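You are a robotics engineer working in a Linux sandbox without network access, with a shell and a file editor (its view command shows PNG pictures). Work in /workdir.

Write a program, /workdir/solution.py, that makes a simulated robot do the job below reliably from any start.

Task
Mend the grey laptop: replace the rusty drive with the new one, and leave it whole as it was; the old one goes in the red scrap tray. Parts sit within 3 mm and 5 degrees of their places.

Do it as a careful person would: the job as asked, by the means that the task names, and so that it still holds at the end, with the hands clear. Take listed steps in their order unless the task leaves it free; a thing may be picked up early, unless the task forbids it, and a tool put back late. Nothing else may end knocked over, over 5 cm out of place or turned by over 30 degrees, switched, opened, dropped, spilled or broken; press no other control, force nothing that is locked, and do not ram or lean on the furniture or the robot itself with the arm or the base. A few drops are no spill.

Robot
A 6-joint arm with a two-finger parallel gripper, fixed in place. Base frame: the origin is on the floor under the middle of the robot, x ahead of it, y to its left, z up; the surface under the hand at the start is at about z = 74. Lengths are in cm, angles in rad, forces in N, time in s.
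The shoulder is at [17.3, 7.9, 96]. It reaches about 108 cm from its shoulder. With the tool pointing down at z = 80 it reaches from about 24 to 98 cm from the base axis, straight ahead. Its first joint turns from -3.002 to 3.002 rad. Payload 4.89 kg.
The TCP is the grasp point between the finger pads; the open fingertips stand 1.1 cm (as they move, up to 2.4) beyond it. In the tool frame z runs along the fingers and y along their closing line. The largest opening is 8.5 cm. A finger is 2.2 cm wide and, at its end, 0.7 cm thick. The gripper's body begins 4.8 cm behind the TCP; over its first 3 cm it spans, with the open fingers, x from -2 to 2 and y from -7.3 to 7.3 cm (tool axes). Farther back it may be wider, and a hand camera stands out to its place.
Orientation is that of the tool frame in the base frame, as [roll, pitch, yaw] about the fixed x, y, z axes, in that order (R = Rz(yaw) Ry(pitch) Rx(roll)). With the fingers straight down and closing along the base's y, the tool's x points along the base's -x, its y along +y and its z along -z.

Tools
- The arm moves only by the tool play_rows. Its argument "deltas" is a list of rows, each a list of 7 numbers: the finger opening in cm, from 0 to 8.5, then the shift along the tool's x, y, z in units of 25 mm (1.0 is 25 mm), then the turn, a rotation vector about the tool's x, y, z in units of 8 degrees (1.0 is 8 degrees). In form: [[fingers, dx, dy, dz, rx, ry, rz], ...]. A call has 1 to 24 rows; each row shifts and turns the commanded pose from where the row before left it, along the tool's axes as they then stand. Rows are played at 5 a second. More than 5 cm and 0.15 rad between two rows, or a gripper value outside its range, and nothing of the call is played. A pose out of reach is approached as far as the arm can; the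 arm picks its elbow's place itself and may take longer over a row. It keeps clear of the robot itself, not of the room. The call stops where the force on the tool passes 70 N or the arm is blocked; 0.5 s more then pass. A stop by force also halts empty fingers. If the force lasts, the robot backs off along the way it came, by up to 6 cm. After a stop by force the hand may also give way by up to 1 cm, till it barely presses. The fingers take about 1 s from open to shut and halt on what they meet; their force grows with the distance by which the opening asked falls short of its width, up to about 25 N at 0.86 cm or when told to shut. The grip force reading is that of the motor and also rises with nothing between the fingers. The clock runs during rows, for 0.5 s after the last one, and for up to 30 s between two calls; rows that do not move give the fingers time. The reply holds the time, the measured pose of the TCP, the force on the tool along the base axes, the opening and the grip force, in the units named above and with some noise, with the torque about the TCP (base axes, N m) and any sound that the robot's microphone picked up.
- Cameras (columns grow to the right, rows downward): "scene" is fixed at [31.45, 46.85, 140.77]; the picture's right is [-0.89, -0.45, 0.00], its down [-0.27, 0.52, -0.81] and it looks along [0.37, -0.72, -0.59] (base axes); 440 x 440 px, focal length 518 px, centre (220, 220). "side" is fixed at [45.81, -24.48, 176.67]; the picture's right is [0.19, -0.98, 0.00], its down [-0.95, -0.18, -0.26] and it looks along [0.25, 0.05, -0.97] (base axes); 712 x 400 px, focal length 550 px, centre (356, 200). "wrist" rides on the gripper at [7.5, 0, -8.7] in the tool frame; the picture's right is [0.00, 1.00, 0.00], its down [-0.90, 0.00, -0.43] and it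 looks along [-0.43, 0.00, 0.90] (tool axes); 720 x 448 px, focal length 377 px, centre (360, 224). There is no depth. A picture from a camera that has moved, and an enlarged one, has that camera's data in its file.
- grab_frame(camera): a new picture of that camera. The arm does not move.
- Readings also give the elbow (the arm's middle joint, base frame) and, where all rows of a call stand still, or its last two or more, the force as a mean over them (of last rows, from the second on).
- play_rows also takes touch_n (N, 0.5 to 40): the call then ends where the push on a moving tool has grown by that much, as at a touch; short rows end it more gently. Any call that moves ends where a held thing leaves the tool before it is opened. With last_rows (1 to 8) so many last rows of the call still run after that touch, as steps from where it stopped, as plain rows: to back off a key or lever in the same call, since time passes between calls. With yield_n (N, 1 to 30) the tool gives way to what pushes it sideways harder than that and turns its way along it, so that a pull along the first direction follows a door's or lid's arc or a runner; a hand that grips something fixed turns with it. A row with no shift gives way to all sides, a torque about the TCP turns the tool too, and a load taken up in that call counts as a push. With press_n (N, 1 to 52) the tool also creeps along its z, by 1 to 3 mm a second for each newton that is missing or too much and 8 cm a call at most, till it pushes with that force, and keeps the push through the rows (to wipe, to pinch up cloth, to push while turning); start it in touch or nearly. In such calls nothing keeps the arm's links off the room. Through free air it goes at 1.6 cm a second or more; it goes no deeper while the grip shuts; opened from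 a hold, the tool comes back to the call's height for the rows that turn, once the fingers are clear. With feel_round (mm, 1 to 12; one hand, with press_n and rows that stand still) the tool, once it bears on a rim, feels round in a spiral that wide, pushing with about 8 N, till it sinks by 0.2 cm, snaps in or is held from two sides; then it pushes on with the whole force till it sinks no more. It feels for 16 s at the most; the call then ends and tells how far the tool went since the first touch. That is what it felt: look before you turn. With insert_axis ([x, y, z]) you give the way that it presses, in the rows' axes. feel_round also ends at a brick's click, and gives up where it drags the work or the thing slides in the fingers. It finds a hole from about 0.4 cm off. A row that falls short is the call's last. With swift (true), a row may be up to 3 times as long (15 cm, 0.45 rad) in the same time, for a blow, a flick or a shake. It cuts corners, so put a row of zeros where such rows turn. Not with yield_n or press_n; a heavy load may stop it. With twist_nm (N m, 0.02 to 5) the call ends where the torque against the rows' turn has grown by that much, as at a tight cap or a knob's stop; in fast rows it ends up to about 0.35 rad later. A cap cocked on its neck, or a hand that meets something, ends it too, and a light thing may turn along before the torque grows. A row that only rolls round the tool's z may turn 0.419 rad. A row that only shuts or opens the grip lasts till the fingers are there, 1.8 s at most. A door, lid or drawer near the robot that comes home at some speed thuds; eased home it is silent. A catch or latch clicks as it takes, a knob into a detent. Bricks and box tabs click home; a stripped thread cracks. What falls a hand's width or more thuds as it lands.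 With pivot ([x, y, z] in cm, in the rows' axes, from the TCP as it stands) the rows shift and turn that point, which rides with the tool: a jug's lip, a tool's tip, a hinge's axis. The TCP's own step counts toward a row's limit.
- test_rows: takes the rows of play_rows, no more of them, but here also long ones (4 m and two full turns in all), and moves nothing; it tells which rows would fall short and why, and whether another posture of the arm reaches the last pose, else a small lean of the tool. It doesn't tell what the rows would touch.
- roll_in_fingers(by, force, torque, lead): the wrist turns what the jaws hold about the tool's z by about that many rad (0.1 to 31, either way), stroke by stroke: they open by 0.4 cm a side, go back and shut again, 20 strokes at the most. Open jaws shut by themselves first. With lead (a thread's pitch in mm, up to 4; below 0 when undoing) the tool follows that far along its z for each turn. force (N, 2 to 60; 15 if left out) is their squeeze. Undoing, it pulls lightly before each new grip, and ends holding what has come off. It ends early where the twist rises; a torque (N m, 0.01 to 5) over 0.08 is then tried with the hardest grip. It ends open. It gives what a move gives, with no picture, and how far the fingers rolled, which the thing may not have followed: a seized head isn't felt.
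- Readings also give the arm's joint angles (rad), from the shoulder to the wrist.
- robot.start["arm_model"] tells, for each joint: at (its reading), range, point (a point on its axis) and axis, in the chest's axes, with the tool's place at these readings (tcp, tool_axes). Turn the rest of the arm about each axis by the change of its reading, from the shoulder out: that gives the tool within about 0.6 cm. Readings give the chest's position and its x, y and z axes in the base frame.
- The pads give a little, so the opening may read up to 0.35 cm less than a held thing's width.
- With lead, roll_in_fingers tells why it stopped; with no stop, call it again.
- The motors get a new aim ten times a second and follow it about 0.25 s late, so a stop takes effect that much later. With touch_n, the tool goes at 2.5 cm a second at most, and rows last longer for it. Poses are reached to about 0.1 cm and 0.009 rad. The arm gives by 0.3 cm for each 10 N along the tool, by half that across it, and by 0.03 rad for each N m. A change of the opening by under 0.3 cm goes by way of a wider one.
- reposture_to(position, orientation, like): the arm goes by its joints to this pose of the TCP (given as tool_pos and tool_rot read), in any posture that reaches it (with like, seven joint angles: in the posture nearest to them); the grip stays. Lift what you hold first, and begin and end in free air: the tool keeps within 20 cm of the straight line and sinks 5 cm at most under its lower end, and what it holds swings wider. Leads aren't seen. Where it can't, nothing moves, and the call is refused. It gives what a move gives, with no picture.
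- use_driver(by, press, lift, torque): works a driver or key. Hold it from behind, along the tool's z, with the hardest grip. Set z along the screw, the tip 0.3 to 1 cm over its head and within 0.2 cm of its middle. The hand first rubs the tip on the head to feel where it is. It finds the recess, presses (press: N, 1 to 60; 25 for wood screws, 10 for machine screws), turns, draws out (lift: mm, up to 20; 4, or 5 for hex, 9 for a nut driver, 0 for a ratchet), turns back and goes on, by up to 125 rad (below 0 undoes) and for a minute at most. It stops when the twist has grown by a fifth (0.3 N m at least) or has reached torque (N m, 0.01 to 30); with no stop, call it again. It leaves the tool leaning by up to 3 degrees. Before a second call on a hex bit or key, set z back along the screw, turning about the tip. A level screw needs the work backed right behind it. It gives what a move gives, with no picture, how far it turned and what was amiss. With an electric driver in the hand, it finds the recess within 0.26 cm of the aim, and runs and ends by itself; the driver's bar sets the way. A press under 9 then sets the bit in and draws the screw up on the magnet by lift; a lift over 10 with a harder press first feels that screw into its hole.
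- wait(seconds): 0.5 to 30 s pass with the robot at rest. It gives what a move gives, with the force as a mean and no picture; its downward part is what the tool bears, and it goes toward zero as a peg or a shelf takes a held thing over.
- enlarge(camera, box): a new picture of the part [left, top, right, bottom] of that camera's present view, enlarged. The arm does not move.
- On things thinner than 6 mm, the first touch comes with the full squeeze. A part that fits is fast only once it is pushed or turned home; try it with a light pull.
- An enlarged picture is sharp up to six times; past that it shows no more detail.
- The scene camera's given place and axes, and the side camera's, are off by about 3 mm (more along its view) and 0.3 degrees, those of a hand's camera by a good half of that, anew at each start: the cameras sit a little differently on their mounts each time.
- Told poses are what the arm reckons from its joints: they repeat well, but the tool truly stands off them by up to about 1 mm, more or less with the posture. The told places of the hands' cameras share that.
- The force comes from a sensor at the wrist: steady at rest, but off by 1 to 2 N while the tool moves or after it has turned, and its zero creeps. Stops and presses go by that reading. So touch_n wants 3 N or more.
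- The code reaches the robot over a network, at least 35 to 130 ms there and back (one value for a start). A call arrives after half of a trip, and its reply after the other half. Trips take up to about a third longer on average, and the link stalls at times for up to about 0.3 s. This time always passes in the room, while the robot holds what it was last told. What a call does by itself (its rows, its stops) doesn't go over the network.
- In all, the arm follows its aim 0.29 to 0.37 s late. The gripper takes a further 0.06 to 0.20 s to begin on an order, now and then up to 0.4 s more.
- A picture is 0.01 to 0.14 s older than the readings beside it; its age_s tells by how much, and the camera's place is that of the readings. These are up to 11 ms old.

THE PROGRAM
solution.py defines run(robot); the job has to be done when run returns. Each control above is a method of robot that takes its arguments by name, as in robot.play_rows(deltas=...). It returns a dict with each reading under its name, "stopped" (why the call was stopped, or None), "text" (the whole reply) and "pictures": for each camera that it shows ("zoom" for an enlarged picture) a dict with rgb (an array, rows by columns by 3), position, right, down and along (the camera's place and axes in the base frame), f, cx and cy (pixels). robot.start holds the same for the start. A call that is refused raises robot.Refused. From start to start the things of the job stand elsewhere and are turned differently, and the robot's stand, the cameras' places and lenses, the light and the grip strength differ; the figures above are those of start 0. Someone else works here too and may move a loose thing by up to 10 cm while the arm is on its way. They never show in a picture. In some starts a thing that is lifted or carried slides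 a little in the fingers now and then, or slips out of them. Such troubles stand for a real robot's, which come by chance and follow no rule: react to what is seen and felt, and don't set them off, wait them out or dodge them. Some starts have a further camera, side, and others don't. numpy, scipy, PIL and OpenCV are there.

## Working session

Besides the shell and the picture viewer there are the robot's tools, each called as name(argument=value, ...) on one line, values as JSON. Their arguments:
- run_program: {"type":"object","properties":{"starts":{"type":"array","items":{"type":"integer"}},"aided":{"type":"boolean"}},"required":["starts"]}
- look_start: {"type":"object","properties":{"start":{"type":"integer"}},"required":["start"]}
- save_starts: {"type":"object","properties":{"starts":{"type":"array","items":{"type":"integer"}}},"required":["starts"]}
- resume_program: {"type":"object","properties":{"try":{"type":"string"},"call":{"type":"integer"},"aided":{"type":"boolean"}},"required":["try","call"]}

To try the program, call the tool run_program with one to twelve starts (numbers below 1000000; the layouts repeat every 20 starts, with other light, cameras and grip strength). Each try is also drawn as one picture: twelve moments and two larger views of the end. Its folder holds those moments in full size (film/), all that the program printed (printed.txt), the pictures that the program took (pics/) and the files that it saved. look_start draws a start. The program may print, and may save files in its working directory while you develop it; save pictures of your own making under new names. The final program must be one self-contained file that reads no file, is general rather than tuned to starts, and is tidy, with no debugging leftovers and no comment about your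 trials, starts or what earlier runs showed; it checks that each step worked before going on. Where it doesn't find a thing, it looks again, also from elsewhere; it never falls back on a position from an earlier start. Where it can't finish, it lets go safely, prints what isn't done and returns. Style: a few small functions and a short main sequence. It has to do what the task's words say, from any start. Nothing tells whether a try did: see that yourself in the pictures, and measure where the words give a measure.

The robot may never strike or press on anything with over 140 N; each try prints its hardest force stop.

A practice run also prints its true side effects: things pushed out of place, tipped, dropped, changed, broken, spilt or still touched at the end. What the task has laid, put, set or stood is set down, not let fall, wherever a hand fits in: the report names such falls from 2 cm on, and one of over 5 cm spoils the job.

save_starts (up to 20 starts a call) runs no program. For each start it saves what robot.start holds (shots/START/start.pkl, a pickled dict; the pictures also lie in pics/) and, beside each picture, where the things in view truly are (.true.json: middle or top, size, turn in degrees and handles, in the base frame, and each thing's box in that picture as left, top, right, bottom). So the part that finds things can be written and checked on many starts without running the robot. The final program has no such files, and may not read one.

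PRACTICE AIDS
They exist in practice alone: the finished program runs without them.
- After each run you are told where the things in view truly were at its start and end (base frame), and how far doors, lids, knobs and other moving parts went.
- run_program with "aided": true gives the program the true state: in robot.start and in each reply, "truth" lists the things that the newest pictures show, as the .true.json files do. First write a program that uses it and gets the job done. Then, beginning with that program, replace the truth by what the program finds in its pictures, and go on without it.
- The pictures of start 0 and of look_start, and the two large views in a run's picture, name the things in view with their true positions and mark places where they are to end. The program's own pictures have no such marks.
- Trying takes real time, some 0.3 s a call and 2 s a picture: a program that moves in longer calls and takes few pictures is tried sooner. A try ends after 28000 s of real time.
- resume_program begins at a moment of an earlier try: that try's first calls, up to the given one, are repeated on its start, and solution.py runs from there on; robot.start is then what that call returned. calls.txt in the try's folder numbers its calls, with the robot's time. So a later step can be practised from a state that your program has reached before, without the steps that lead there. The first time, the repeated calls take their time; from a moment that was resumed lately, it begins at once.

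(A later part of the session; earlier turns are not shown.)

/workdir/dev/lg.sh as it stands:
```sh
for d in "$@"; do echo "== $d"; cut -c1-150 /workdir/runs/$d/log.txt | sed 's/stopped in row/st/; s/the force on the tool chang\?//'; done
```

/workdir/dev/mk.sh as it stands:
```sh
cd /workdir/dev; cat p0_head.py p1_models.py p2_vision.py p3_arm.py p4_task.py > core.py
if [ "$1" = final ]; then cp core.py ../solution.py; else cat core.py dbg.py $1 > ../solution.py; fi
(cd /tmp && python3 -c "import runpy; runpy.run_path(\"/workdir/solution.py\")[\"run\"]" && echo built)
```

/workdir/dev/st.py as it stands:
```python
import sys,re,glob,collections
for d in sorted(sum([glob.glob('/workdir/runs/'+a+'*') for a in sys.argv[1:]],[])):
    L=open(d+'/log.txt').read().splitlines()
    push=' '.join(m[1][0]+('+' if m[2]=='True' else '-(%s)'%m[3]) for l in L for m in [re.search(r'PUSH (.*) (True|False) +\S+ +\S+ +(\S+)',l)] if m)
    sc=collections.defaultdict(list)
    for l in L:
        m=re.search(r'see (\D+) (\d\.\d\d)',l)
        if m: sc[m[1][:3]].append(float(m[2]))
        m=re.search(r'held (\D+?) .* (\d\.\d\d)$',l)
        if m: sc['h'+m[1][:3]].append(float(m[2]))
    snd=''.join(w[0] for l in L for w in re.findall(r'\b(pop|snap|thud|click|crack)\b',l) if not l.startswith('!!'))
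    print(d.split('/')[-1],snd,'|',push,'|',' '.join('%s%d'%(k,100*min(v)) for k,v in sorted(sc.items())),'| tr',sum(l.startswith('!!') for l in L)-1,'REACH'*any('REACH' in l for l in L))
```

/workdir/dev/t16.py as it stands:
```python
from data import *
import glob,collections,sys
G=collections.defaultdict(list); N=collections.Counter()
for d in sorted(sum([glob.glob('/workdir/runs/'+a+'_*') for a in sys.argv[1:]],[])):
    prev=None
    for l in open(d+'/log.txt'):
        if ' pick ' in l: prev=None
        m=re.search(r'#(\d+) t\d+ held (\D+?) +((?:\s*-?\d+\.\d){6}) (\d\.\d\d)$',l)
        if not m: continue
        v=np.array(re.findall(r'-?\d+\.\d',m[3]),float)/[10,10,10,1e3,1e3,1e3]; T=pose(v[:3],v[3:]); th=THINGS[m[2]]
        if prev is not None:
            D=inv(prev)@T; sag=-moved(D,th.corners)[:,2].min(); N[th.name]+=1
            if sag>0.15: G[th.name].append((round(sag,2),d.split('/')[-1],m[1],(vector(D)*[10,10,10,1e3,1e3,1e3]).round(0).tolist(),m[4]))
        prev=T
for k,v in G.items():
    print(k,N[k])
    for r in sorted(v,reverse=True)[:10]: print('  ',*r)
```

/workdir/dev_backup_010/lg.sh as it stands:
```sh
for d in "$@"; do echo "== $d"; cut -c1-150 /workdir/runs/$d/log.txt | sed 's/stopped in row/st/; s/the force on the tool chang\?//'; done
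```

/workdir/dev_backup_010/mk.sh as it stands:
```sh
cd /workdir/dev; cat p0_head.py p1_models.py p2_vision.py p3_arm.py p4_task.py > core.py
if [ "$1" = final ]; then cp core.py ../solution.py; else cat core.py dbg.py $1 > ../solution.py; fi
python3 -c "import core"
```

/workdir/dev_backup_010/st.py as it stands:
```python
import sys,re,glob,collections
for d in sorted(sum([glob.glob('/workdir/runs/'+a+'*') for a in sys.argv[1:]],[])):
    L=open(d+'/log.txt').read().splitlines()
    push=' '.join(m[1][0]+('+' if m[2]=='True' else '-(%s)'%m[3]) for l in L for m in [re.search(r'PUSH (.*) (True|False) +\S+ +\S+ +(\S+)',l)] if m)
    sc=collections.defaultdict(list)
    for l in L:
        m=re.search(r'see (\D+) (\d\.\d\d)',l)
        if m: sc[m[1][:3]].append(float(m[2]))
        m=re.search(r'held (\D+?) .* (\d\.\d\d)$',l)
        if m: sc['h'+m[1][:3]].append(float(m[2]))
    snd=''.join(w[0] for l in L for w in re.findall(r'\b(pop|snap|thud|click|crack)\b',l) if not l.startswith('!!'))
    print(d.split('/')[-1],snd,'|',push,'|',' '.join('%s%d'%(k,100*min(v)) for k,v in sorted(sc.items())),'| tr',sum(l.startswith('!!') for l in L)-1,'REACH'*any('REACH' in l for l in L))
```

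```bash
cd /workdir/dev; bash mk.sh
```

```text
built
```

run_program(starts=[7000,7001,7002,7003,7004,7005,7006,7007,7008,7009,7010,7011])

```text
start 7000: the program ran to its end; ended at 296 s after 163 calls; force stops 0; side effects: none; picture: runs/027_start7000/film.png
truly, at the start (base frame, cm): grey laptop middle [63.4, -21.8, 76.1], turned -99.0 degrees; new drive middle [82.0, -41.7, 74.9], turned -90.0 degrees; grey bay cover middle [60.8, -27.0, 77.6], turned -99.0 degrees; slim battery middle [71.7, -23.1, 77.3], turned -99.0 degrees; rusty drive middle [56.8, -29.7, 76.1], turned -99.0 degrees; scrap top [72.3, 6.0, 74.4], turned -90.0 degrees; small memory module middle [67.6, -22.7, 75.6], turned -99.0 degrees
truly, at the end (base frame, cm): grey laptop middle [63.3, -21.8, 76.1], turned -99.0 degrees; new drive middle [56.7, -29.6, 76.1], turned -99.0 degrees; grey bay cover middle [60.7, -26.9, 77.6], turned -99.0 degrees; slim battery middle [71.7, -23.1, 77.3], turned -99.0 degrees; rusty drive middle [72.4, 6.0, 75.3], turned -90.0 degrees; scrap top [72.3, 6.0, 74.4], turned -90.0 degrees; small memory module middle [67.5, -22.7, 75.6], turned -99.0 degrees; small memory module middle [64.1, -22.2, 75.6], turned -99.0 degrees; leaflet middle [103.1, -27.9, 87.3], turned -78.0 degrees; red scrap tray middle [72.3, 6.0, 75.1], turned -90.0 degrees
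Trying again, as the fingers missed the cover.
The laptop is mended and the rusty drive is in the scrap tray.

start 7001: the program ran to its end; ended at 290 s after 154 calls; force stops 0; side effects: none; picture: runs/027_start7001/film.png
truly, at the start (base frame, cm): grey laptop middle [62.9, -22.1, 76.1], turned -93.0 degrees; new drive middle [58.2, -51.1, 74.9], turned 122.0 degrees; grey bay cover middle [60.8, -27.5, 77.6], turned -93.0 degrees; slim battery middle [71.3, -22.5, 77.3], turned -93.0 degrees; rusty drive middle [57.2, -30.7, 76.1], turned -93.0 degrees; scrap top [62.3, 11.0, 74.4], turned -90.0 degrees; small memory module middle [67.1, -22.5, 75.6], turned -93.0 degrees; red scrap tray middle [62.3, 11.0, 75.1], turned -90.0 degrees
truly, at the end (base frame, cm): grey laptop middle [62.8, -22.1, 76.1], turned -93.0 degrees; new drive middle [57.1, -30.6, 76.1], turned -92.0 degrees; grey bay cover middle [60.8, -27.5, 77.6], turned -93.0 degrees; slim battery middle [71.3, -22.5, 77.3], turned -93.0 degrees; rusty drive middle [62.4, 11.0, 75.3], turned -90.0 degrees; scrap top [62.3, 11.0, 74.4], turned -90.0 degrees; small memory module middle [67.1, -22.5, 75.6], turned -93.0 degrees; small memory module middle [63.6, -22.4, 75.6], turned -93.0 degrees; leaflet middle [93.1, -14.2, 87.3], turned -93.0 degrees; red scrap tray middle [62.3, 11.0, 75.1], turned -90.0 degrees
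The laptop is mended and the rusty drive is in the scrap tray.

start 7002: the program ran to its end; ended at 293 s after 168 calls; force stops 0; side effects: none; picture: runs/027_start7002/film.png
truly, at the start (base frame, cm): grey laptop middle [63.1, -16.0, 76.1], turned -93.0 degrees; new drive middle [58.6, -42.9, 74.9], turned -71.0 degrees; grey bay cover middle [61.0, -21.4, 77.6], turned -93.0 degrees; slim battery middle [71.5, -16.5, 77.3], turned -93.0 degrees; rusty drive middle [57.3, -24.5, 76.1], turned -93.0 degrees; scrap top [72.3, 16.0, 74.4], turned -90.0 degrees; red scrap tray middle [72.3, 16.0, 75.1], turned -90.0 degrees
truly, at the end (base frame, cm): grey laptop middle [63.1, -16.0, 76.1], turned -93.0 degrees; new drive middle [57.2, -24.5, 76.1], turned -93.0 degrees; grey bay cover middle [60.9, -21.4, 77.6], turned -93.0 degrees; slim battery middle [71.5, -16.5, 77.3], turned -93.0 degrees; rusty drive middle [72.4, 16.0, 75.3], turned -90.0 degrees; scrap top [72.3, 16.0, 74.4], turned -90.0 degrees; small memory module middle [67.3, -16.5, 75.6], turned -93.0 degrees; small memory module middle [63.9, -16.3, 75.6], turned -93.0 degrees; leaflet middle [102.6, -10.0, 87.3], turned -72.0 degrees; red scrap tray middle [72.3, 16.0, 75.1], turned -90.0 degrees
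Trying again, as the battery slipped out of the fingers.
The laptop is mended and the rusty drive is in the scrap tray.

start 7003: the program ran to its end; ended at 380 s after 218 calls; force stops 0; side effects: none; picture: runs/027_start7003/film.png
truly, at the start (base frame, cm): grey laptop middle [87.3, -24.1, 76.1], turned -102.0 degrees; new drive middle [60.0, -40.9, 74.9], turned 59.0 degrees; grey bay cover middle [84.3, -29.1, 77.6], turned -102.0 degrees; slim battery middle [95.5, -25.8, 77.3], turned -102.0 degrees; rusty drive middle [80.2, -31.6, 76.1], turned -102.0 degrees; scrap top [82.3, 6.0, 74.4], turned -90.0 degrees
truly, at the end (base frame, cm): grey laptop middle [84.8, -23.4, 76.1], turned -102.0 degrees; new drive middle [77.7, -30.9, 76.1], turned -102.0 degrees; grey bay cover middle [81.9, -28.4, 77.6], turned -102.0 degrees; slim battery middle [93.0, -25.2, 77.3], turned -102.0 degrees; rusty drive middle [82.3, 6.0, 75.3], turned -90.0 degrees; scrap top [82.3, 6.0, 74.4], turned -90.0 degrees; small memory module middle [88.9, -24.6, 75.6], turned -102.0 degrees; small memory module middle [85.5, -23.8, 75.6], turned -102.0 degrees; leaflet middle [119.3, -8.9, 87.3], turned -93.0 degrees; red scrap tray middle [82.3, 6.0, 75.1], turned -90.0 degrees
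Trying again, as the battery slipped out of the fingers.
Trying again, as the cover slipped out of the fingers.
The laptop is mended and the rusty drive is in the scrap tray.

start 7004: the program ran to its end; ended at 305 s after 175 calls; force stops 0; side effects: none; picture: runs/027_start7004/film.png
truly, at the start (base frame, cm): grey laptop middle [58.4, -22.3, 76.1], turned -99.0 degrees; new drive middle [74.8, -53.2, 74.9], turned 62.0 degrees; grey bay cover middle [55.8, -27.5, 77.6], turned -99.0 degrees; slim battery middle [66.7, -23.6, 77.3], turned -99.0 degrees; rusty drive middle [51.8, -30.2, 76.1], turned -99.0 degrees; scrap top [67.3, 6.0, 74.4], turned -90.0 degrees
truly, at the end (base frame, cm): grey laptop middle [58.4, -22.3, 76.1], turned -99.0 degrees; new drive middle [51.8, -30.2, 76.1], turned -99.0 degrees; grey bay cover middle [55.7, -27.5, 77.6], turned -99.0 degrees; slim battery middle [66.7, -23.6, 77.3], turned -99.0 degrees; rusty drive middle [67.3, 6.0, 75.3], turned -90.0 degrees; scrap top [67.3, 6.0, 74.4], turned -90.0 degrees; small memory module middle [62.6, -23.2, 75.6], turned -99.0 degrees; small memory module middle [59.1, -22.7, 75.6], turned -99.0 degrees; leaflet middle [95.6, -23.8, 87.3], turned -97.0 degrees; red scrap tray middle [67.3, 6.0, 75.1], turned -90.0 degrees
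The laptop is mended and the rusty drive is in the scrap tray.

start 7005: the program ran to its end; ended at 378 s after 225 calls; force stops 0; side effects: none; picture: runs/027_start7005/film.png
truly, at the start (base frame, cm): grey laptop middle [65.5, -12.1, 76.1], turned -92.0 degrees; new drive middle [53.9, -38.1, 74.9], turned 102.0 degrees; grey bay cover middle [63.4, -17.5, 77.6], turned -92.0 degrees; slim battery middle [73.9, -12.4, 77.3], turned -92.0 degrees; rusty drive middle [59.8, -20.6, 76.1], turned -92.0 degrees; scrap top [67.3, 16.0, 74.4], turned -90.0 degrees; red scrap tray middle [67.3, 16.0, 75.1], turned -90.0 degrees
truly, at the end (base frame, cm): grey laptop middle [65.4, -12.0, 76.1], turned -92.0 degrees; new drive middle [59.7, -20.6, 76.1], turned -93.0 degrees; grey bay cover middle [63.4, -17.5, 77.6], turned -92.0 degrees; slim battery middle [73.8, -12.4, 77.3], turned -92.0 degrees; rusty drive middle [67.4, 15.8, 75.3], turned -90.0 degrees; scrap top [67.3, 16.0, 74.4], turned -90.0 degrees; small memory module middle [69.6, -12.5, 75.6], turned -92.0 degrees; small memory module middle [66.2, -12.3, 75.6], turned -92.0 degrees; leaflet middle [98.9, -16.2, 87.3], turned -70.0 degrees; red scrap tray middle [67.3, 16.0, 75.1], turned -90.0 degrees
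Trying again, as the rusty drive slipped out of the fingers.
Trying again, as the fingers missed the new drive.
Trying again, as the battery slipped out of the fingers.
The laptop is mended and the rusty drive is in the scrap tray.

start 7006: the program ran to its end; ended at 298 s after 156 calls; force stops 0; side effects: none; picture: runs/027_start7006/film.png
truly, at the start (base frame, cm): grey laptop middle [66.1, -31.9, 76.1], turned -109.0 degrees; new drive middle [88.1, -31.7, 74.9], turned -92.0 degrees; grey bay cover middle [62.6, -36.6, 77.6], turned -109.0 degrees; slim battery middle [74.0, -34.6, 77.3], turned -109.0 degrees; rusty drive middle [58.2, -38.6, 76.1], turned -109.0 degrees; scrap top [77.3, 1.0, 74.4], turned -90.0 degrees; red scrap tray middle [77.3, 1.0, 75.1], turned -90.0 degrees; small memory module middle [70.0, -33.5, 75.6], turned -109.0 degrees
truly, at the end (base frame, cm): grey laptop middle [66.0, -31.9, 76.1], turned -109.0 degrees; new drive middle [58.2, -38.5, 76.1], turned -109.0 degrees; grey bay cover middle [62.5, -36.6, 77.6], turned -109.0 degrees; slim battery middle [74.0, -34.6, 77.3], turned -109.0 degrees; rusty drive middle [77.4, 0.9, 75.3], turned -90.0 degrees; scrap top [77.3, 1.0, 74.4], turned -90.0 degrees; small memory module middle [70.0, -33.5, 75.6], turned -109.0 degrees; small memory module middle [66.7, -32.4, 75.6], turned -109.0 degrees; red scrap tray middle [77.3, 1.0, 75.1], turned -90.0 degrees; leaflet middle [114.0, -21.5, 87.3], turned -95.0 degrees
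Trying again, as the fingers missed the cover.
The laptop is mended and the rusty drive is in the scrap tray.

start 7007: the program ran to its end; ended at 302 s after 165 calls; force stops 0; side effects: none; picture: runs/027_start7007/film.png
truly, at the start (base frame, cm): grey laptop middle [64.5, -8.3, 76.1], turned -88.0 degrees; new drive middle [61.9, -33.6, 74.9], turned 143.0 degrees; grey bay cover middle [62.9, -13.9, 77.6], turned -88.0 degrees; slim battery middle [72.9, -8.0, 77.3], turned -88.0 degrees; rusty drive middle [59.5, -17.3, 76.1], turned -88.0 degrees; scrap top [62.3, 21.0, 74.4], turned -90.0 degrees; small memory module middle [68.8, -8.4, 75.6], turned -88.0 degrees
truly, at the end (base frame, cm): grey laptop middle [64.5, -8.3, 76.1], turned -88.0 degrees; new drive middle [59.5, -17.3, 76.1], turned -88.0 degrees; grey bay cover middle [62.9, -13.9, 77.6], turned -88.0 degrees; slim battery middle [72.9, -8.0, 77.3], turned -88.0 degrees; rusty drive middle [62.4, 21.0, 75.3], turned -90.0 degrees; scrap top [62.3, 21.0, 74.4], turned -90.0 degrees; small memory module middle [68.7, -8.4, 75.6], turned -88.0 degrees; small memory module middle [65.3, -8.5, 75.6], turned -88.0 degrees; leaflet middle [96.4, 1.9, 87.3], turned -94.0 degrees; red scrap tray middle [62.3, 21.0, 75.1], turned -90.0 degrees
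The laptop is mended and the rusty drive is in the scrap tray.

start 7008: the program ran to its end; ended at 464 s after 246 calls; force stops 0; side effects: none; picture: runs/027_start7008/film.png
truly, at the start (base frame, cm): grey laptop middle [57.3, -19.6, 76.1], turned -112.0 degrees; new drive middle [54.0, -46.9, 74.9], turned 101.0 degrees; grey bay cover middle [53.6, -24.0, 77.6], turned -112.0 degrees; slim battery middle [65.1, -22.7, 77.3], turned -112.0 degrees; rusty drive middle [49.1, -25.7, 76.1], turned -112.0 degrees; scrap top [67.3, 11.0, 74.4], turned -90.0 degrees; small memory module middle [58.0, -20.1, 75.6], turned -112.0 degrees; small memory module middle [61.2, -21.4, 75.6], turned -112.0 degrees; red scrap tray middle [67.3, 11.0, 75.1], turned -90.0 degrees
truly, at the end (base frame, cm): grey laptop middle [57.3, -19.6, 76.1], turned -112.0 degrees; new drive middle [49.0, -25.7, 76.1], turned -112.0 degrees; grey bay cover middle [53.5, -24.0, 77.6], turned -112.0 degrees; slim battery middle [65.1, -22.7, 77.3], turned -112.0 degrees; rusty drive middle [67.4, 11.0, 75.3], turned -90.0 degrees; scrap top [67.3, 11.0, 74.4], turned -90.0 degrees; small memory module middle [61.1, -21.4, 75.6], turned -112.0 degrees; small memory module middle [57.9, -20.1, 75.6], turned -112.0 degrees; red scrap tray middle [67.3, 11.0, 75.1], turned -90.0 degrees; leaflet middle [102.0, -11.2, 87.3], turned -87.0 degrees
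Trying again, as the battery slipped out of the fingers.
Trying again, as the cover slipped out of the fingers.
Trying again, as the cover slipped out of the fingers.
Trying again, as the new drive slipped out of the fingers.
Trying again, as the battery slipped out of the fingers.
Trying again, as the battery slipped out of the fingers.
The laptop is mended and the rusty drive is in the scrap tray.

start 7009: the program ran to its end; ended at 281 s after 155 calls; force stops 0; side effects: none; picture: runs/027_start7009/film.png
truly, at the start (base frame, cm): grey laptop middle [70.8, -12.3, 76.1], turned -106.0 degrees; new drive middle [64.0, -40.0, 74.9], turned -171.0 degrees; grey bay cover middle [67.5, -17.0, 77.6], turned -106.0 degrees; slim battery middle [78.8, -14.6, 77.3], turned -106.0 degrees; rusty drive middle [63.2, -19.2, 76.1], turned -106.0 degrees; scrap top [72.3, 16.0, 74.4], turned -90.0 degrees; red scrap tray middle [72.3, 16.0, 75.1], turned -90.0 degrees; small memory module middle [71.5, -12.7, 75.6], turned -106.0 degrees; small memory module middle [74.8, -13.7, 75.6], turned -106.0 degrees
truly, at the end (base frame, cm): grey laptop middle [70.8, -12.2, 76.1], turned -107.0 degrees; new drive middle [63.1, -19.2, 76.1], turned -107.0 degrees; grey bay cover middle [67.4, -17.0, 77.6], turned -107.0 degrees; slim battery middle [78.8, -14.6, 77.3], turned -107.0 degrees; rusty drive middle [72.4, 16.0, 75.3], turned -90.0 degrees; scrap top [72.3, 16.0, 74.4], turned -90.0 degrees; small memory module middle [74.8, -13.7, 75.6], turned -107.0 degrees; small memory module middle [71.5, -12.7, 75.6], turned -107.0 degrees; leaflet middle [100.9, -14.4, 87.3], turned -94.0 degrees; red scrap tray middle [72.3, 16.0, 75.1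], turned -90.0 degrees
Trying again, as the fingers missed the cover.
The laptop is mended and the rusty drive is in the scrap tray.

start 7010: the program ran to its end; ended at 319 s after 184 calls; force stops 0; side effects: none; picture: runs/027_start7010/film.png
truly, at the start (base frame, cm): grey laptop middle [76.8, -10.3, 76.1], turned -96.0 degrees; new drive middle [70.6, -41.8, 74.9], turned -90.0 degrees; grey bay cover middle [74.3, -15.5, 77.6], turned -96.0 degrees; slim battery middle [85.1, -11.2, 77.3], turned -96.0 degrees; scrap top [77.3, 21.0, 74.4], turned -90.0 degrees; red scrap tray middle [77.3, 21.0, 75.1], turned -90.0 degrees; small memory module middle [80.9, -11.0, 75.6], turned -96.0 degrees
truly, at the end (base frame, cm): grey laptop middle [76.7, -10.3, 76.1], turned -97.0 degrees; new drive middle [70.4, -18.4, 76.1], turned -97.0 degrees; grey bay cover middle [74.3, -15.5, 77.6], turned -97.0 degrees; slim battery middle [85.1, -11.2, 77.3], turned -97.0 degrees; rusty drive middle [77.4, 20.9, 75.3], turned -90.0 degrees; scrap top [77.3, 20.9, 74.4], turned -90.0 degrees; small memory module middle [80.9, -11.0, 75.6], turned -97.0 degrees; small memory module middle [77.5, -10.6, 75.6], turned -97.0 degrees; leaflet middle [108.3, -18.3, 87.3], turned -83.0 degrees; red scrap tray middle [77.3, 20.9, 75.1], turned -90.0 degrees
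Trying again, as the rusty drive slipped out of the fingers.
Trying again, as the new drive slipped out of the fingers.
The laptop is mended and the rusty drive is in the scrap tray.

start 7011: the program ran to its end; ended at 352 s after 194 calls; force stops 0; side effects: none; picture: runs/027_start7011/film.png
truly, at the start (base frame, cm): grey laptop middle [70.0, -12.7, 76.1], turned -79.0 degrees; new drive middle [63.6, -43.6, 74.9], turned 81.0 degrees; grey bay cover middle [69.2, -18.4, 77.6], turned -79.0 degrees; slim battery middle [78.2, -11.1, 77.3], turned -79.0 degrees; rusty drive middle [66.4, -22.3, 76.1], turned -79.0 degrees; scrap top [77.3, 16.0, 74.4], turned -90.0 degrees; small memory module middle [74.2, -12.1, 75.6], turned -79.0 degrees; red scrap tray middle [77.3, 16.0, 75.1], turned -90.0 degrees
truly, at the end (base frame, cm): grey laptop middle [69.9, -12.7, 76.1], turned -79.0 degrees; new drive middle [66.3, -22.3, 76.1], turned -79.0 degrees; grey bay cover middle [69.2, -18.4, 77.6], turned -79.0 degrees; slim battery middle [78.2, -11.1, 77.3], turned -79.0 degrees; rusty drive middle [77.4, 16.0, 75.3], turned -90.0 degrees; scrap top [77.3, 16.0, 74.4], turned -90.0 degrees; small memory module middle [74.2, -12.1, 75.6], turned -79.0 degrees; small memory module middle [70.8, -12.8, 75.6], turned -79.0 degrees; leaflet middle [102.6, -19.3, 87.3], turned -109.0 degrees; red scrap tray middle [77.3, 16.0, 75.1], turned -90.0 degrees
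Trying again, as the fingers missed the battery.
The laptop is mended and the rusty drive is in the scrap tray.
```

```bash
cd /workdir/dev; python3 st.py 027; python3 t16.py 027 | cut -c1-100 | grep -E "^[a-z]|^   (0\.[7-9]|1\.)"; for s in 7000 7006 7011 7005; do echo $s; bash lg.sh 027_start$s | grep -B3 -A9 "missed" | grep -E "see (cover|battery|new)|F \[|missed" | cut -c1-110; done
```

```text
027_start7000 pppsss | n+ c+ b+ | bat90 cov87 hbat88 hcov80 hnew85 hrus83 lap91 new95 rus84 scr90 | tr 1 
027_start7001 pppsss | n+ c+ b+ | bat90 cov88 hbat84 hcov79 hnew85 hrus84 lap90 new95 rus85 scr87 | tr 0 
027_start7002 pppsss | n+ c+ b+ | bat88 cov94 hbat91 hcov78 hnew87 hrus84 lap87 new95 rus84 scr93 | tr 1 
027_start7003 pppsss | n+ c+ b+ | bat90 cov91 hbat96 hcov81 hnew85 hrus81 lap91 new91 rus85 scr89 | tr 2 
027_start7004 pppsss | n+ c+ b+ | bat95 cov94 hbat90 hcov81 hnew85 hrus81 lap91 new81 rus86 scr92 | tr 0 
027_start7005 pppsss | n+ c+ b+ | bat90 cov94 hbat89 hcov79 hnew86 hrus73 lap79 new92 rus85 scr86 | tr 3 
027_start7006 pppsss | n+ c+ b+ | bat94 cov93 hbat93 hcov83 hnew86 hrus81 lap91 new94 rus87 scr88 | tr 1 
027_start7007 pppsss | n+ c+ b+ | bat91 cov91 hbat90 hcov79 hnew85 hrus81 lap82 new95 rus85 scr0 | tr 0 
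027_start7008 pppsss | n+ c+ b+ | bat21 cov91 hbat84 hcov81 hnew86 hrus83 lap90 new94 rus84 scr86 | tr 6 
027_start7009 pppsss | n+ c+ b+ | bat95 cov91 hbat94 hcov82 hnew83 hrus83 lap85 new95 rus85 scr85 | tr 1 
027_start7010 pppsss | n+ c+ b+ | bat88 cov90 hbat94 hcov80 hnew86 hrus81 lap92 new95 rus86 scr88 | tr 2 
027_start7011 pppsss | n+ c+ b-(10.1) b+ | bat84 cov93 hbat86 hcov77 hnew85 hrus82 lap92 new94 rus85 scr90 | tr 1 
battery 25
cover 24
new drive 12
7000
   #105 t188 see cover 0.96 [52.91 21.3  73.97] h-99.2 t0.1
!! #108 t196 Trying again, as the fingers missed the cover.
   #115 t208 see cover 0.95 [52.63 27.04 73.94] h-99.4 t0.0
   #117 t210 see cover 0.96 [52.61 27.04 73.95] h-99.4 t0.0
7006
   #99 t189 see cover 0.96 [57.73 16.26 73.98] h-108.4 t0.1
!! #102 t196 Trying again, as the fingers missed the cover.
   #109 t209 see cover 0.93 [53.35  8.79 73.98] h-108.8 t0.0
   #111 t212 see cover 0.96 [53.33  8.81 73.97] h-108.8 t0.0
7011
   #139 t252 see battery 0.96 [60.28 16.84 74.03] h-79.6 t0.4
   #141 t258 [60.31, 16.81, 77.77] F [-0.6, -0.1, 1.5] gap 6.93 st 14:   
!! #142 t260 Trying again, as the fingers missed the battery.
   #149 t272 see battery 0.84 [62.79 25.52 74.09] h-79.2 t0.0
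   #151 t276 see battery 0.95 [62.75 25.53 74.02] h-79.3 t0.0
7005
   #95 t166 see new drive 0.94 [ 53.8  -38.09  74.02] h102.1 t0.0
!! #98 t173 Trying again, as the fingers missed the new drive.
   #107 t190 see new drive 0.94 [ 48.05 -32.79  73.88] h104.3 t0.0
   #109 t193 see new drive 0.92 [ 48.14 -32.85  74.  ] h104.2 t0.0
```

```bash
cd /workdir/dev; bash mk.sh final; cp ../solution.py old/final_b.py; cd ..; awk 'length>120' solution.py; grep -n -i -E "open\(|pickle|truth|debug|_log|trial|start [0-9]" solution.py; md5sum solution.py
```

```text
built
bed6df64234e0a983486c3ba469a2647  solution.py
```

run_program(starts=[812312,812313,812314,812315,812316,812317,812318,812319,812320,812321])

```text
start 812312: the program ran to its end; ended at 320 s after 179 calls; force stops 0; side effects: none; picture: runs/028_start812312/film.png
truly, at the start (base frame, cm): grey laptop middle [80.8, -11.7, 76.1], turned -86.0 degrees; new drive middle [69.2, -41.4, 74.9], turned 117.0 degrees; grey bay cover middle [79.4, -17.3, 77.6], turned -86.0 degrees; slim battery middle [89.2, -11.1, 77.3], turned -86.0 degrees; rusty drive middle [76.1, -20.8, 76.1], turned -86.0 degrees; scrap top [77.3, 16.0, 74.4], turned -90.0 degrees
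truly, at the end (base frame, cm): grey laptop middle [80.8, -11.7, 76.1], turned -86.0 degrees; new drive middle [76.1, -20.8, 76.1], turned -86.0 degrees; grey bay cover middle [79.4, -17.3, 77.6], turned -86.0 degrees; slim battery middle [89.2, -11.1, 77.3], turned -86.0 degrees; rusty drive middle [77.5, 16.0, 75.3], turned -90.0 degrees; scrap top [77.3, 16.0, 74.4], turned -90.0 degrees; small memory module middle [85.1, -11.6, 75.6], turned -86.0 degrees; small memory module middle [81.6, -11.9, 75.6], turned -86.0 degrees; leaflet middle [110.7, -10.8, 87.3], turned -85.0 degrees; red scrap tray middle [77.3, 16.0, 75.1], turned -90.0 degrees
Trying again, as the rusty drive slipped out of the fingers.
The laptop is mended and the rusty drive is in the scrap tray.

start 812313: the program ran to its end; ended at 302 s after 172 calls; force stops 0; side effects: none; picture: runs/028_start812313/film.png
truly, at the start (base frame, cm): grey laptop middle [71.2, -23.2, 76.1], turned -101.0 degrees; new drive middle [69.3, -53.7, 74.9], turned 145.0 degrees; grey bay cover middle [68.4, -28.3, 77.6], turned -101.0 degrees; slim battery middle [79.4, -24.7, 77.3], turned -101.0 degrees; rusty drive middle [64.3, -30.8, 76.1], turned -101.0 degrees; scrap top [72.3, 6.0, 74.4], turned -90.0 degrees; red scrap tray middle [72.3, 6.0, 75.1], turned -90.0 degrees; small memory module middle [71.9, -23.6, 75.6], turned -101.0 degrees
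truly, at the end (base frame, cm): grey laptop middle [71.1, -23.2, 76.1], turned -101.0 degrees; new drive middle [64.2, -30.8, 76.1], turned -101.0 degrees; grey bay cover middle [68.3, -28.2, 77.6], turned -101.0 degrees; slim battery middle [79.4, -24.7, 77.3], turned -101.0 degrees; rusty drive middle [72.4, 6.0, 75.3], turned -90.0 degrees; scrap top [72.3, 6.0, 74.4], turned -90.0 degrees; small memory module middle [75.3, -24.2, 75.6], turned -101.0 degrees; small memory module middle [71.9, -23.5, 75.6], turned -101.0 degrees; leaflet middle [103.9, -28.8, 87.3], turned -83.0 degrees; red scrap tray middle [72.3, 6.0, 75.1], turned -90.0 degrees
Trying again, as the battery slipped out of the fingers.
The laptop is mended and the rusty drive is in the scrap tray.

start 812314: the program ran to its end; ended at 311 s after 169 calls; force stops 0; side effects: none; picture: runs/028_start812314/film.png
truly, at the start (base frame, cm): grey laptop middle [72.1, -18.1, 76.1], turned -99.0 degrees; new drive middle [69.6, -43.6, 74.9], turned 154.0 degrees; grey bay cover middle [69.4, -23.2, 77.6], turned -99.0 degrees; slim battery middle [80.4, -19.4, 77.3], turned -99.0 degrees; rusty drive middle [65.4, -26.0, 76.1], turned -99.0 degrees; scrap top [77.3, 11.0, 74.4], turned -90.0 degrees
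truly, at the end (base frame, cm): grey laptop middle [72.0, -18.1, 76.1], turned -99.0 degrees; new drive middle [65.4, -25.9, 76.1], turned -99.0 degrees; grey bay cover middle [69.4, -23.2, 77.6], turned -99.0 degrees; slim battery middle [80.4, -19.4, 77.3], turned -99.0 degrees; rusty drive middle [77.5, 11.3, 75.3], turned -90.0 degrees; scrap top [77.3, 11.0, 74.4], turned -90.0 degrees; small memory module middle [76.2, -19.0, 75.6], turned -99.0 degrees; small memory module middle [72.8, -18.4, 75.6], turned -99.0 degrees; leaflet middle [109.6, -17.5, 87.3], turned -90.0 degrees; red scrap tray middle [77.3, 11.0, 75.1], turned -90.0 degrees
Trying again, as the fingers missed the cover.
The laptop is mended and the rusty drive is in the scrap tray.

start 812315: the program ran to its end; ended at 292 s after 162 calls; force stops 0; side effects: none; picture: runs/028_start812315/film.png
truly, at the start (base frame, cm): grey laptop middle [66.9, -26.7, 76.1], turned -91.0 degrees; new drive middle [69.4, -56.6, 74.9], turned 147.0 degrees; grey bay cover middle [65.0, -32.2, 77.6], turned -91.0 degrees; slim battery middle [75.3, -26.9, 77.3], turned -91.0 degrees; rusty drive middle [61.4, -35.4, 76.1], turned -91.0 degrees; scrap top [67.3, 6.0, 74.4], turned -90.0 degrees; small memory module middle [67.7, -27.0, 75.6], turned -91.0 degrees; small memory module middle [71.2, -27.1, 75.6], turned -91.0 degrees; red scrap tray middle [67.3, 6.0, 75.1], turned -90.0 degrees
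truly, at the end (base frame, cm): grey laptop middle [66.8, -26.7, 76.1], turned -91.0 degrees; new drive middle [61.3, -35.4, 76.1], turned -91.0 degrees; grey bay cover middle [64.9, -32.2, 77.6], turned -91.0 degrees; slim battery middle [75.2, -26.9, 77.3], turned -91.0 degrees; rusty drive middle [67.4, 6.0, 75.3], turned -90.0 degrees; scrap top [67.3, 6.0, 74.4], turned -90.0 degrees; small memory module middle [71.1, -27.0, 75.6], turned -91.0 degrees; small memory module middle [67.6, -27.0, 75.6], turned -91.0 degrees; leaflet middle [101.0, -18.0, 87.3], turned -103.0 degrees; red scrap tray middle [67.3, 6.0, 75.1], turned -90.0 degrees
The laptop is mended and the rusty drive is in the scrap tray.

start 812316: the program ran to its end; ended at 336 s after 184 calls; force stops 0; side effects: none; picture: runs/028_start812316/film.png
truly, at the start (base frame, cm): grey laptop middle [84.2, -18.5, 76.1], turned -86.0 degrees; new drive middle [85.6, -51.6, 74.9], turned -124.0 degrees; grey bay cover middle [82.8, -24.2, 77.6], turned -86.0 degrees; slim battery middle [92.6, -17.9, 77.3], turned -86.0 degrees; rusty drive middle [79.5, -27.7, 76.1], turned -86.0 degrees; scrap top [77.3, 11.0, 74.4], turned -90.0 degrees; red scrap tray middle [77.3, 11.0, 75.1], turned -90.0 degrees
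truly, at the end (base frame, cm): grey laptop middle [84.2, -18.5, 76.1], turned -86.0 degrees; new drive middle [79.5, -27.7, 76.1], turned -86.0 degrees; grey bay cover middle [82.8, -24.2, 77.6], turned -86.0 degrees; slim battery middle [92.6, -17.9, 77.3], turned -86.0 degrees; rusty drive middle [77.5, 11.8, 75.3], turned -88.0 degrees; scrap top [77.3, 11.8, 74.4], turned -88.0 degrees; small memory module middle [88.4, -18.5, 75.6], turned -86.0 degrees; small memory module middle [85.0, -18.7, 75.6], turned -86.0 degrees; leaflet middle [116.5, -13.3, 87.3], turned -89.0 degrees; red scrap tray middle [77.3, 11.8, 75.1], turned -88.0 degrees
Trying again, as the rusty drive slipped out of the fingers.
Trying again, as the cover slipped out of the fingers.
Trying again, as the cover slipped out of the fingers.
The laptop is mended and the rusty drive is in the scrap tray.

start 812317: the program ran to its end; ended at 306 s after 166 calls; force stops 0; side effects: none; picture: runs/028_start812317/film.png
truly, at the start (base frame, cm): grey laptop middle [83.2, -24.3, 76.1], turned -82.0 degrees; new drive middle [73.4, -50.7, 74.9], turned 51.0 degrees; grey bay cover middle [82.1, -30.0, 77.6], turned -82.0 degrees; slim battery middle [91.5, -23.1, 77.3], turned -82.0 degrees; rusty drive middle [79.1, -33.7, 76.1], turned -82.0 degrees; scrap top [77.3, 6.0, 74.4], turned -90.0 degrees
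truly, at the end (base frame, cm): grey laptop middle [83.2, -24.3, 76.1], turned -82.0 degrees; new drive middle [79.1, -33.7, 76.1], turned -83.0 degrees; grey bay cover middle [82.1, -30.0, 77.6], turned -82.0 degrees; slim battery middle [91.5, -23.1, 77.3], turned -82.0 degrees; rusty drive middle [77.4, 6.0, 75.3], turned -90.0 degrees; scrap top [77.3, 6.0, 74.4], turned -90.0 degrees; small memory module middle [87.4, -23.9, 75.6], turned -82.0 degrees; small memory module middle [84.0, -24.4, 75.6], turned -82.0 degrees; leaflet middle [112.5, -20.0, 87.3], turned -93.0 degrees; red scrap tray middle [77.3, 6.0, 75.1], turned -90.0 degrees
Trying again, as the battery slipped out of the fingers.
The laptop is mended and the rusty drive is in the scrap tray.

start 812318: the program ran to its end; ended at 341 s after 196 calls; force stops 0; side effects: none; picture: runs/028_start812318/film.png
truly, at the start (base frame, cm): grey laptop middle [64.5, -32.9, 76.1], turned -85.0 degrees; new drive middle [66.1, -63.6, 74.9], turned -169.0 degrees; grey bay cover middle [63.2, -38.5, 77.6], turned -85.0 degrees; slim battery middle [72.9, -32.2, 77.3], turned -85.0 degrees; rusty drive middle [59.9, -42.1, 76.1], turned -85.0 degrees; scrap top [67.3, 1.0, 74.4], turned -90.0 degrees; red scrap tray middle [67.3, 1.0, 75.1], turned -90.0 degrees
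truly, at the end (base frame, cm): grey laptop middle [64.5, -32.9, 76.1], turned -85.0 degrees; new drive middle [59.9, -42.1, 76.1], turned -85.0 degrees; grey bay cover middle [63.1, -38.5, 77.6], turned -85.0 degrees; slim battery middle [72.9, -32.2, 77.3], turned -85.0 degrees; rusty drive middle [67.3, 1.0, 75.3], turned -90.0 degrees; scrap top [67.3, 1.0, 74.4], turned -90.0 degrees; small memory module middle [68.7, -32.8, 75.6], turned -85.0 degrees; small memory module middle [65.3, -33.1, 75.6], turned -85.0 degrees; leaflet middle [90.2, -26.4, 87.3], turned -93.0 degrees; red scrap tray middle [67.3, 1.0, 75.1], turned -90.0 degrees
Trying again, as the battery slipped out of the fingers.
Trying again, as the battery slipped out of the fingers.
The laptop is mended and the rusty drive is in the scrap tray.

start 812319: the program ran to its end; ended at 285 s after 169 calls; force stops 0; side effects: none; picture: runs/028_start812319/film.png
truly, at the start (base frame, cm): grey laptop middle [71.4, -14.0, 76.1], turned -88.0 degrees; new drive middle [66.5, -42.0, 74.9], turned -155.0 degrees; grey bay cover middle [69.7, -19.5, 77.6], turned -88.0 degrees; slim battery middle [79.8, -13.7, 77.3], turned -88.0 degrees; rusty drive middle [66.3, -22.9, 76.1], turned -88.0 degrees; scrap top [72.3, 16.0, 74.4], turned -90.0 degrees
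truly, at the end (base frame, cm): grey laptop middle [71.3, -13.9, 76.1], turned -89.0 degrees; new drive middle [66.2, -22.8, 76.1], turned -88.0 degrees; grey bay cover middle [69.6, -19.5, 77.6], turned -89.0 degrees; slim battery middle [79.7, -13.7, 77.3], turned -89.0 degrees; rusty drive middle [72.4, 16.0, 75.3], turned -90.0 degrees; scrap top [72.3, 16.0, 74.4], turned -90.0 degrees; small memory module middle [75.6, -14.1, 75.6], turned -89.0 degrees; small memory module middle [72.1, -14.1, 75.6], turned -89.0 degrees; leaflet middle [106.8, -17.4, 87.3], turned -90.0 degrees; red scrap tray middle [72.3, 16.0, 75.1], turned -90.0 degrees
Trying again, as the rusty drive slipped out of the fingers.
The laptop is mended and the rusty drive is in the scrap tray.

start 812320: the program ran to its end; ended at 318 s after 183 calls; force stops 0; side effects: none; picture: runs/028_start812320/film.png
truly, at the start (base frame, cm): grey laptop middle [63.4, -21.8, 76.1], turned -99.0 degrees; new drive middle [82.0, -41.7, 74.9], turned -90.0 degrees; grey bay cover middle [60.8, -27.0, 77.6], turned -99.0 degrees; slim battery middle [71.7, -23.1, 77.3], turned -99.0 degrees; rusty drive middle [56.8, -29.7, 76.1], turned -99.0 degrees; scrap top [72.3, 6.0, 74.4], turned -90.0 degrees; small memory module middle [67.6, -22.7, 75.6], turned -99.0 degrees; red scrap tray middle [72.3, 6.0, 75.1], turned -90.0 degrees
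truly, at the end (base frame, cm): grey laptop middle [63.4, -21.8, 76.1], turned -99.0 degrees; new drive middle [56.7, -29.7, 76.1], turned -99.0 degrees; grey bay cover middle [60.7, -27.0, 77.6], turned -99.0 degrees; slim battery middle [71.7, -23.1, 77.3], turned -99.0 degrees; rusty drive middle [72.4, 5.9, 75.3], turned -90.0 degrees; scrap top [72.3, 6.0, 74.4], turned -90.0 degrees; small memory module middle [67.6, -22.7, 75.6], turned -99.0 degrees; small memory module middle [64.2, -22.2, 75.6], turned -99.0 degrees; leaflet middle [103.1, -27.9, 87.3], turned -78.0 degrees; red scrap tray middle [72.3, 6.0, 75.1], turned -90.0 degrees
Trying again, as the battery slipped out of the fingers.
The laptop is mended and the rusty drive is in the scrap tray.

start 812321: the program ran to its end; ended at 310 s after 168 calls; force stops 0; side effects: none; picture: runs/028_start812321/film.png
truly, at the start (base frame, cm): grey laptop middle [62.9, -22.1, 76.1], turned -93.0 degrees; new drive middle [58.2, -51.1, 74.9], turned 121.0 degrees; grey bay cover middle [60.8, -27.6, 77.6], turned -93.0 degrees; slim battery middle [71.3, -22.5, 77.3], turned -93.0 degrees; rusty drive middle [57.1, -30.7, 76.1], turned -93.0 degrees; scrap top [62.3, 11.0, 74.4], turned -90.0 degrees; red scrap tray middle [62.3, 11.0, 75.1], turned -90.0 degrees
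truly, at the end (base frame, cm): grey laptop middle [62.9, -22.1, 76.1], turned -93.0 degrees; new drive middle [57.1, -30.6, 76.1], turned -93.0 degrees; grey bay cover middle [60.8, -27.5, 77.6], turned -93.0 degrees; slim battery middle [71.3, -22.5, 77.3], turned -93.0 degrees; rusty drive middle [62.3, 11.0, 75.3], turned -90.0 degrees; scrap top [62.3, 11.0, 74.4], turned -90.0 degrees; small memory module middle [67.1, -22.6, 75.6], turned -93.0 degrees; small memory module middle [63.6, -22.4, 75.6], turned -93.0 degrees; leaflet middle [93.1, -14.2, 87.3], turned -93.0 degrees; red scrap tray middle [62.3, 11.0, 75.1], turned -90.0 degrees
Trying again, as the battery slipped out of the fingers.
The laptop is mended and the rusty drive is in the scrap tray.
```

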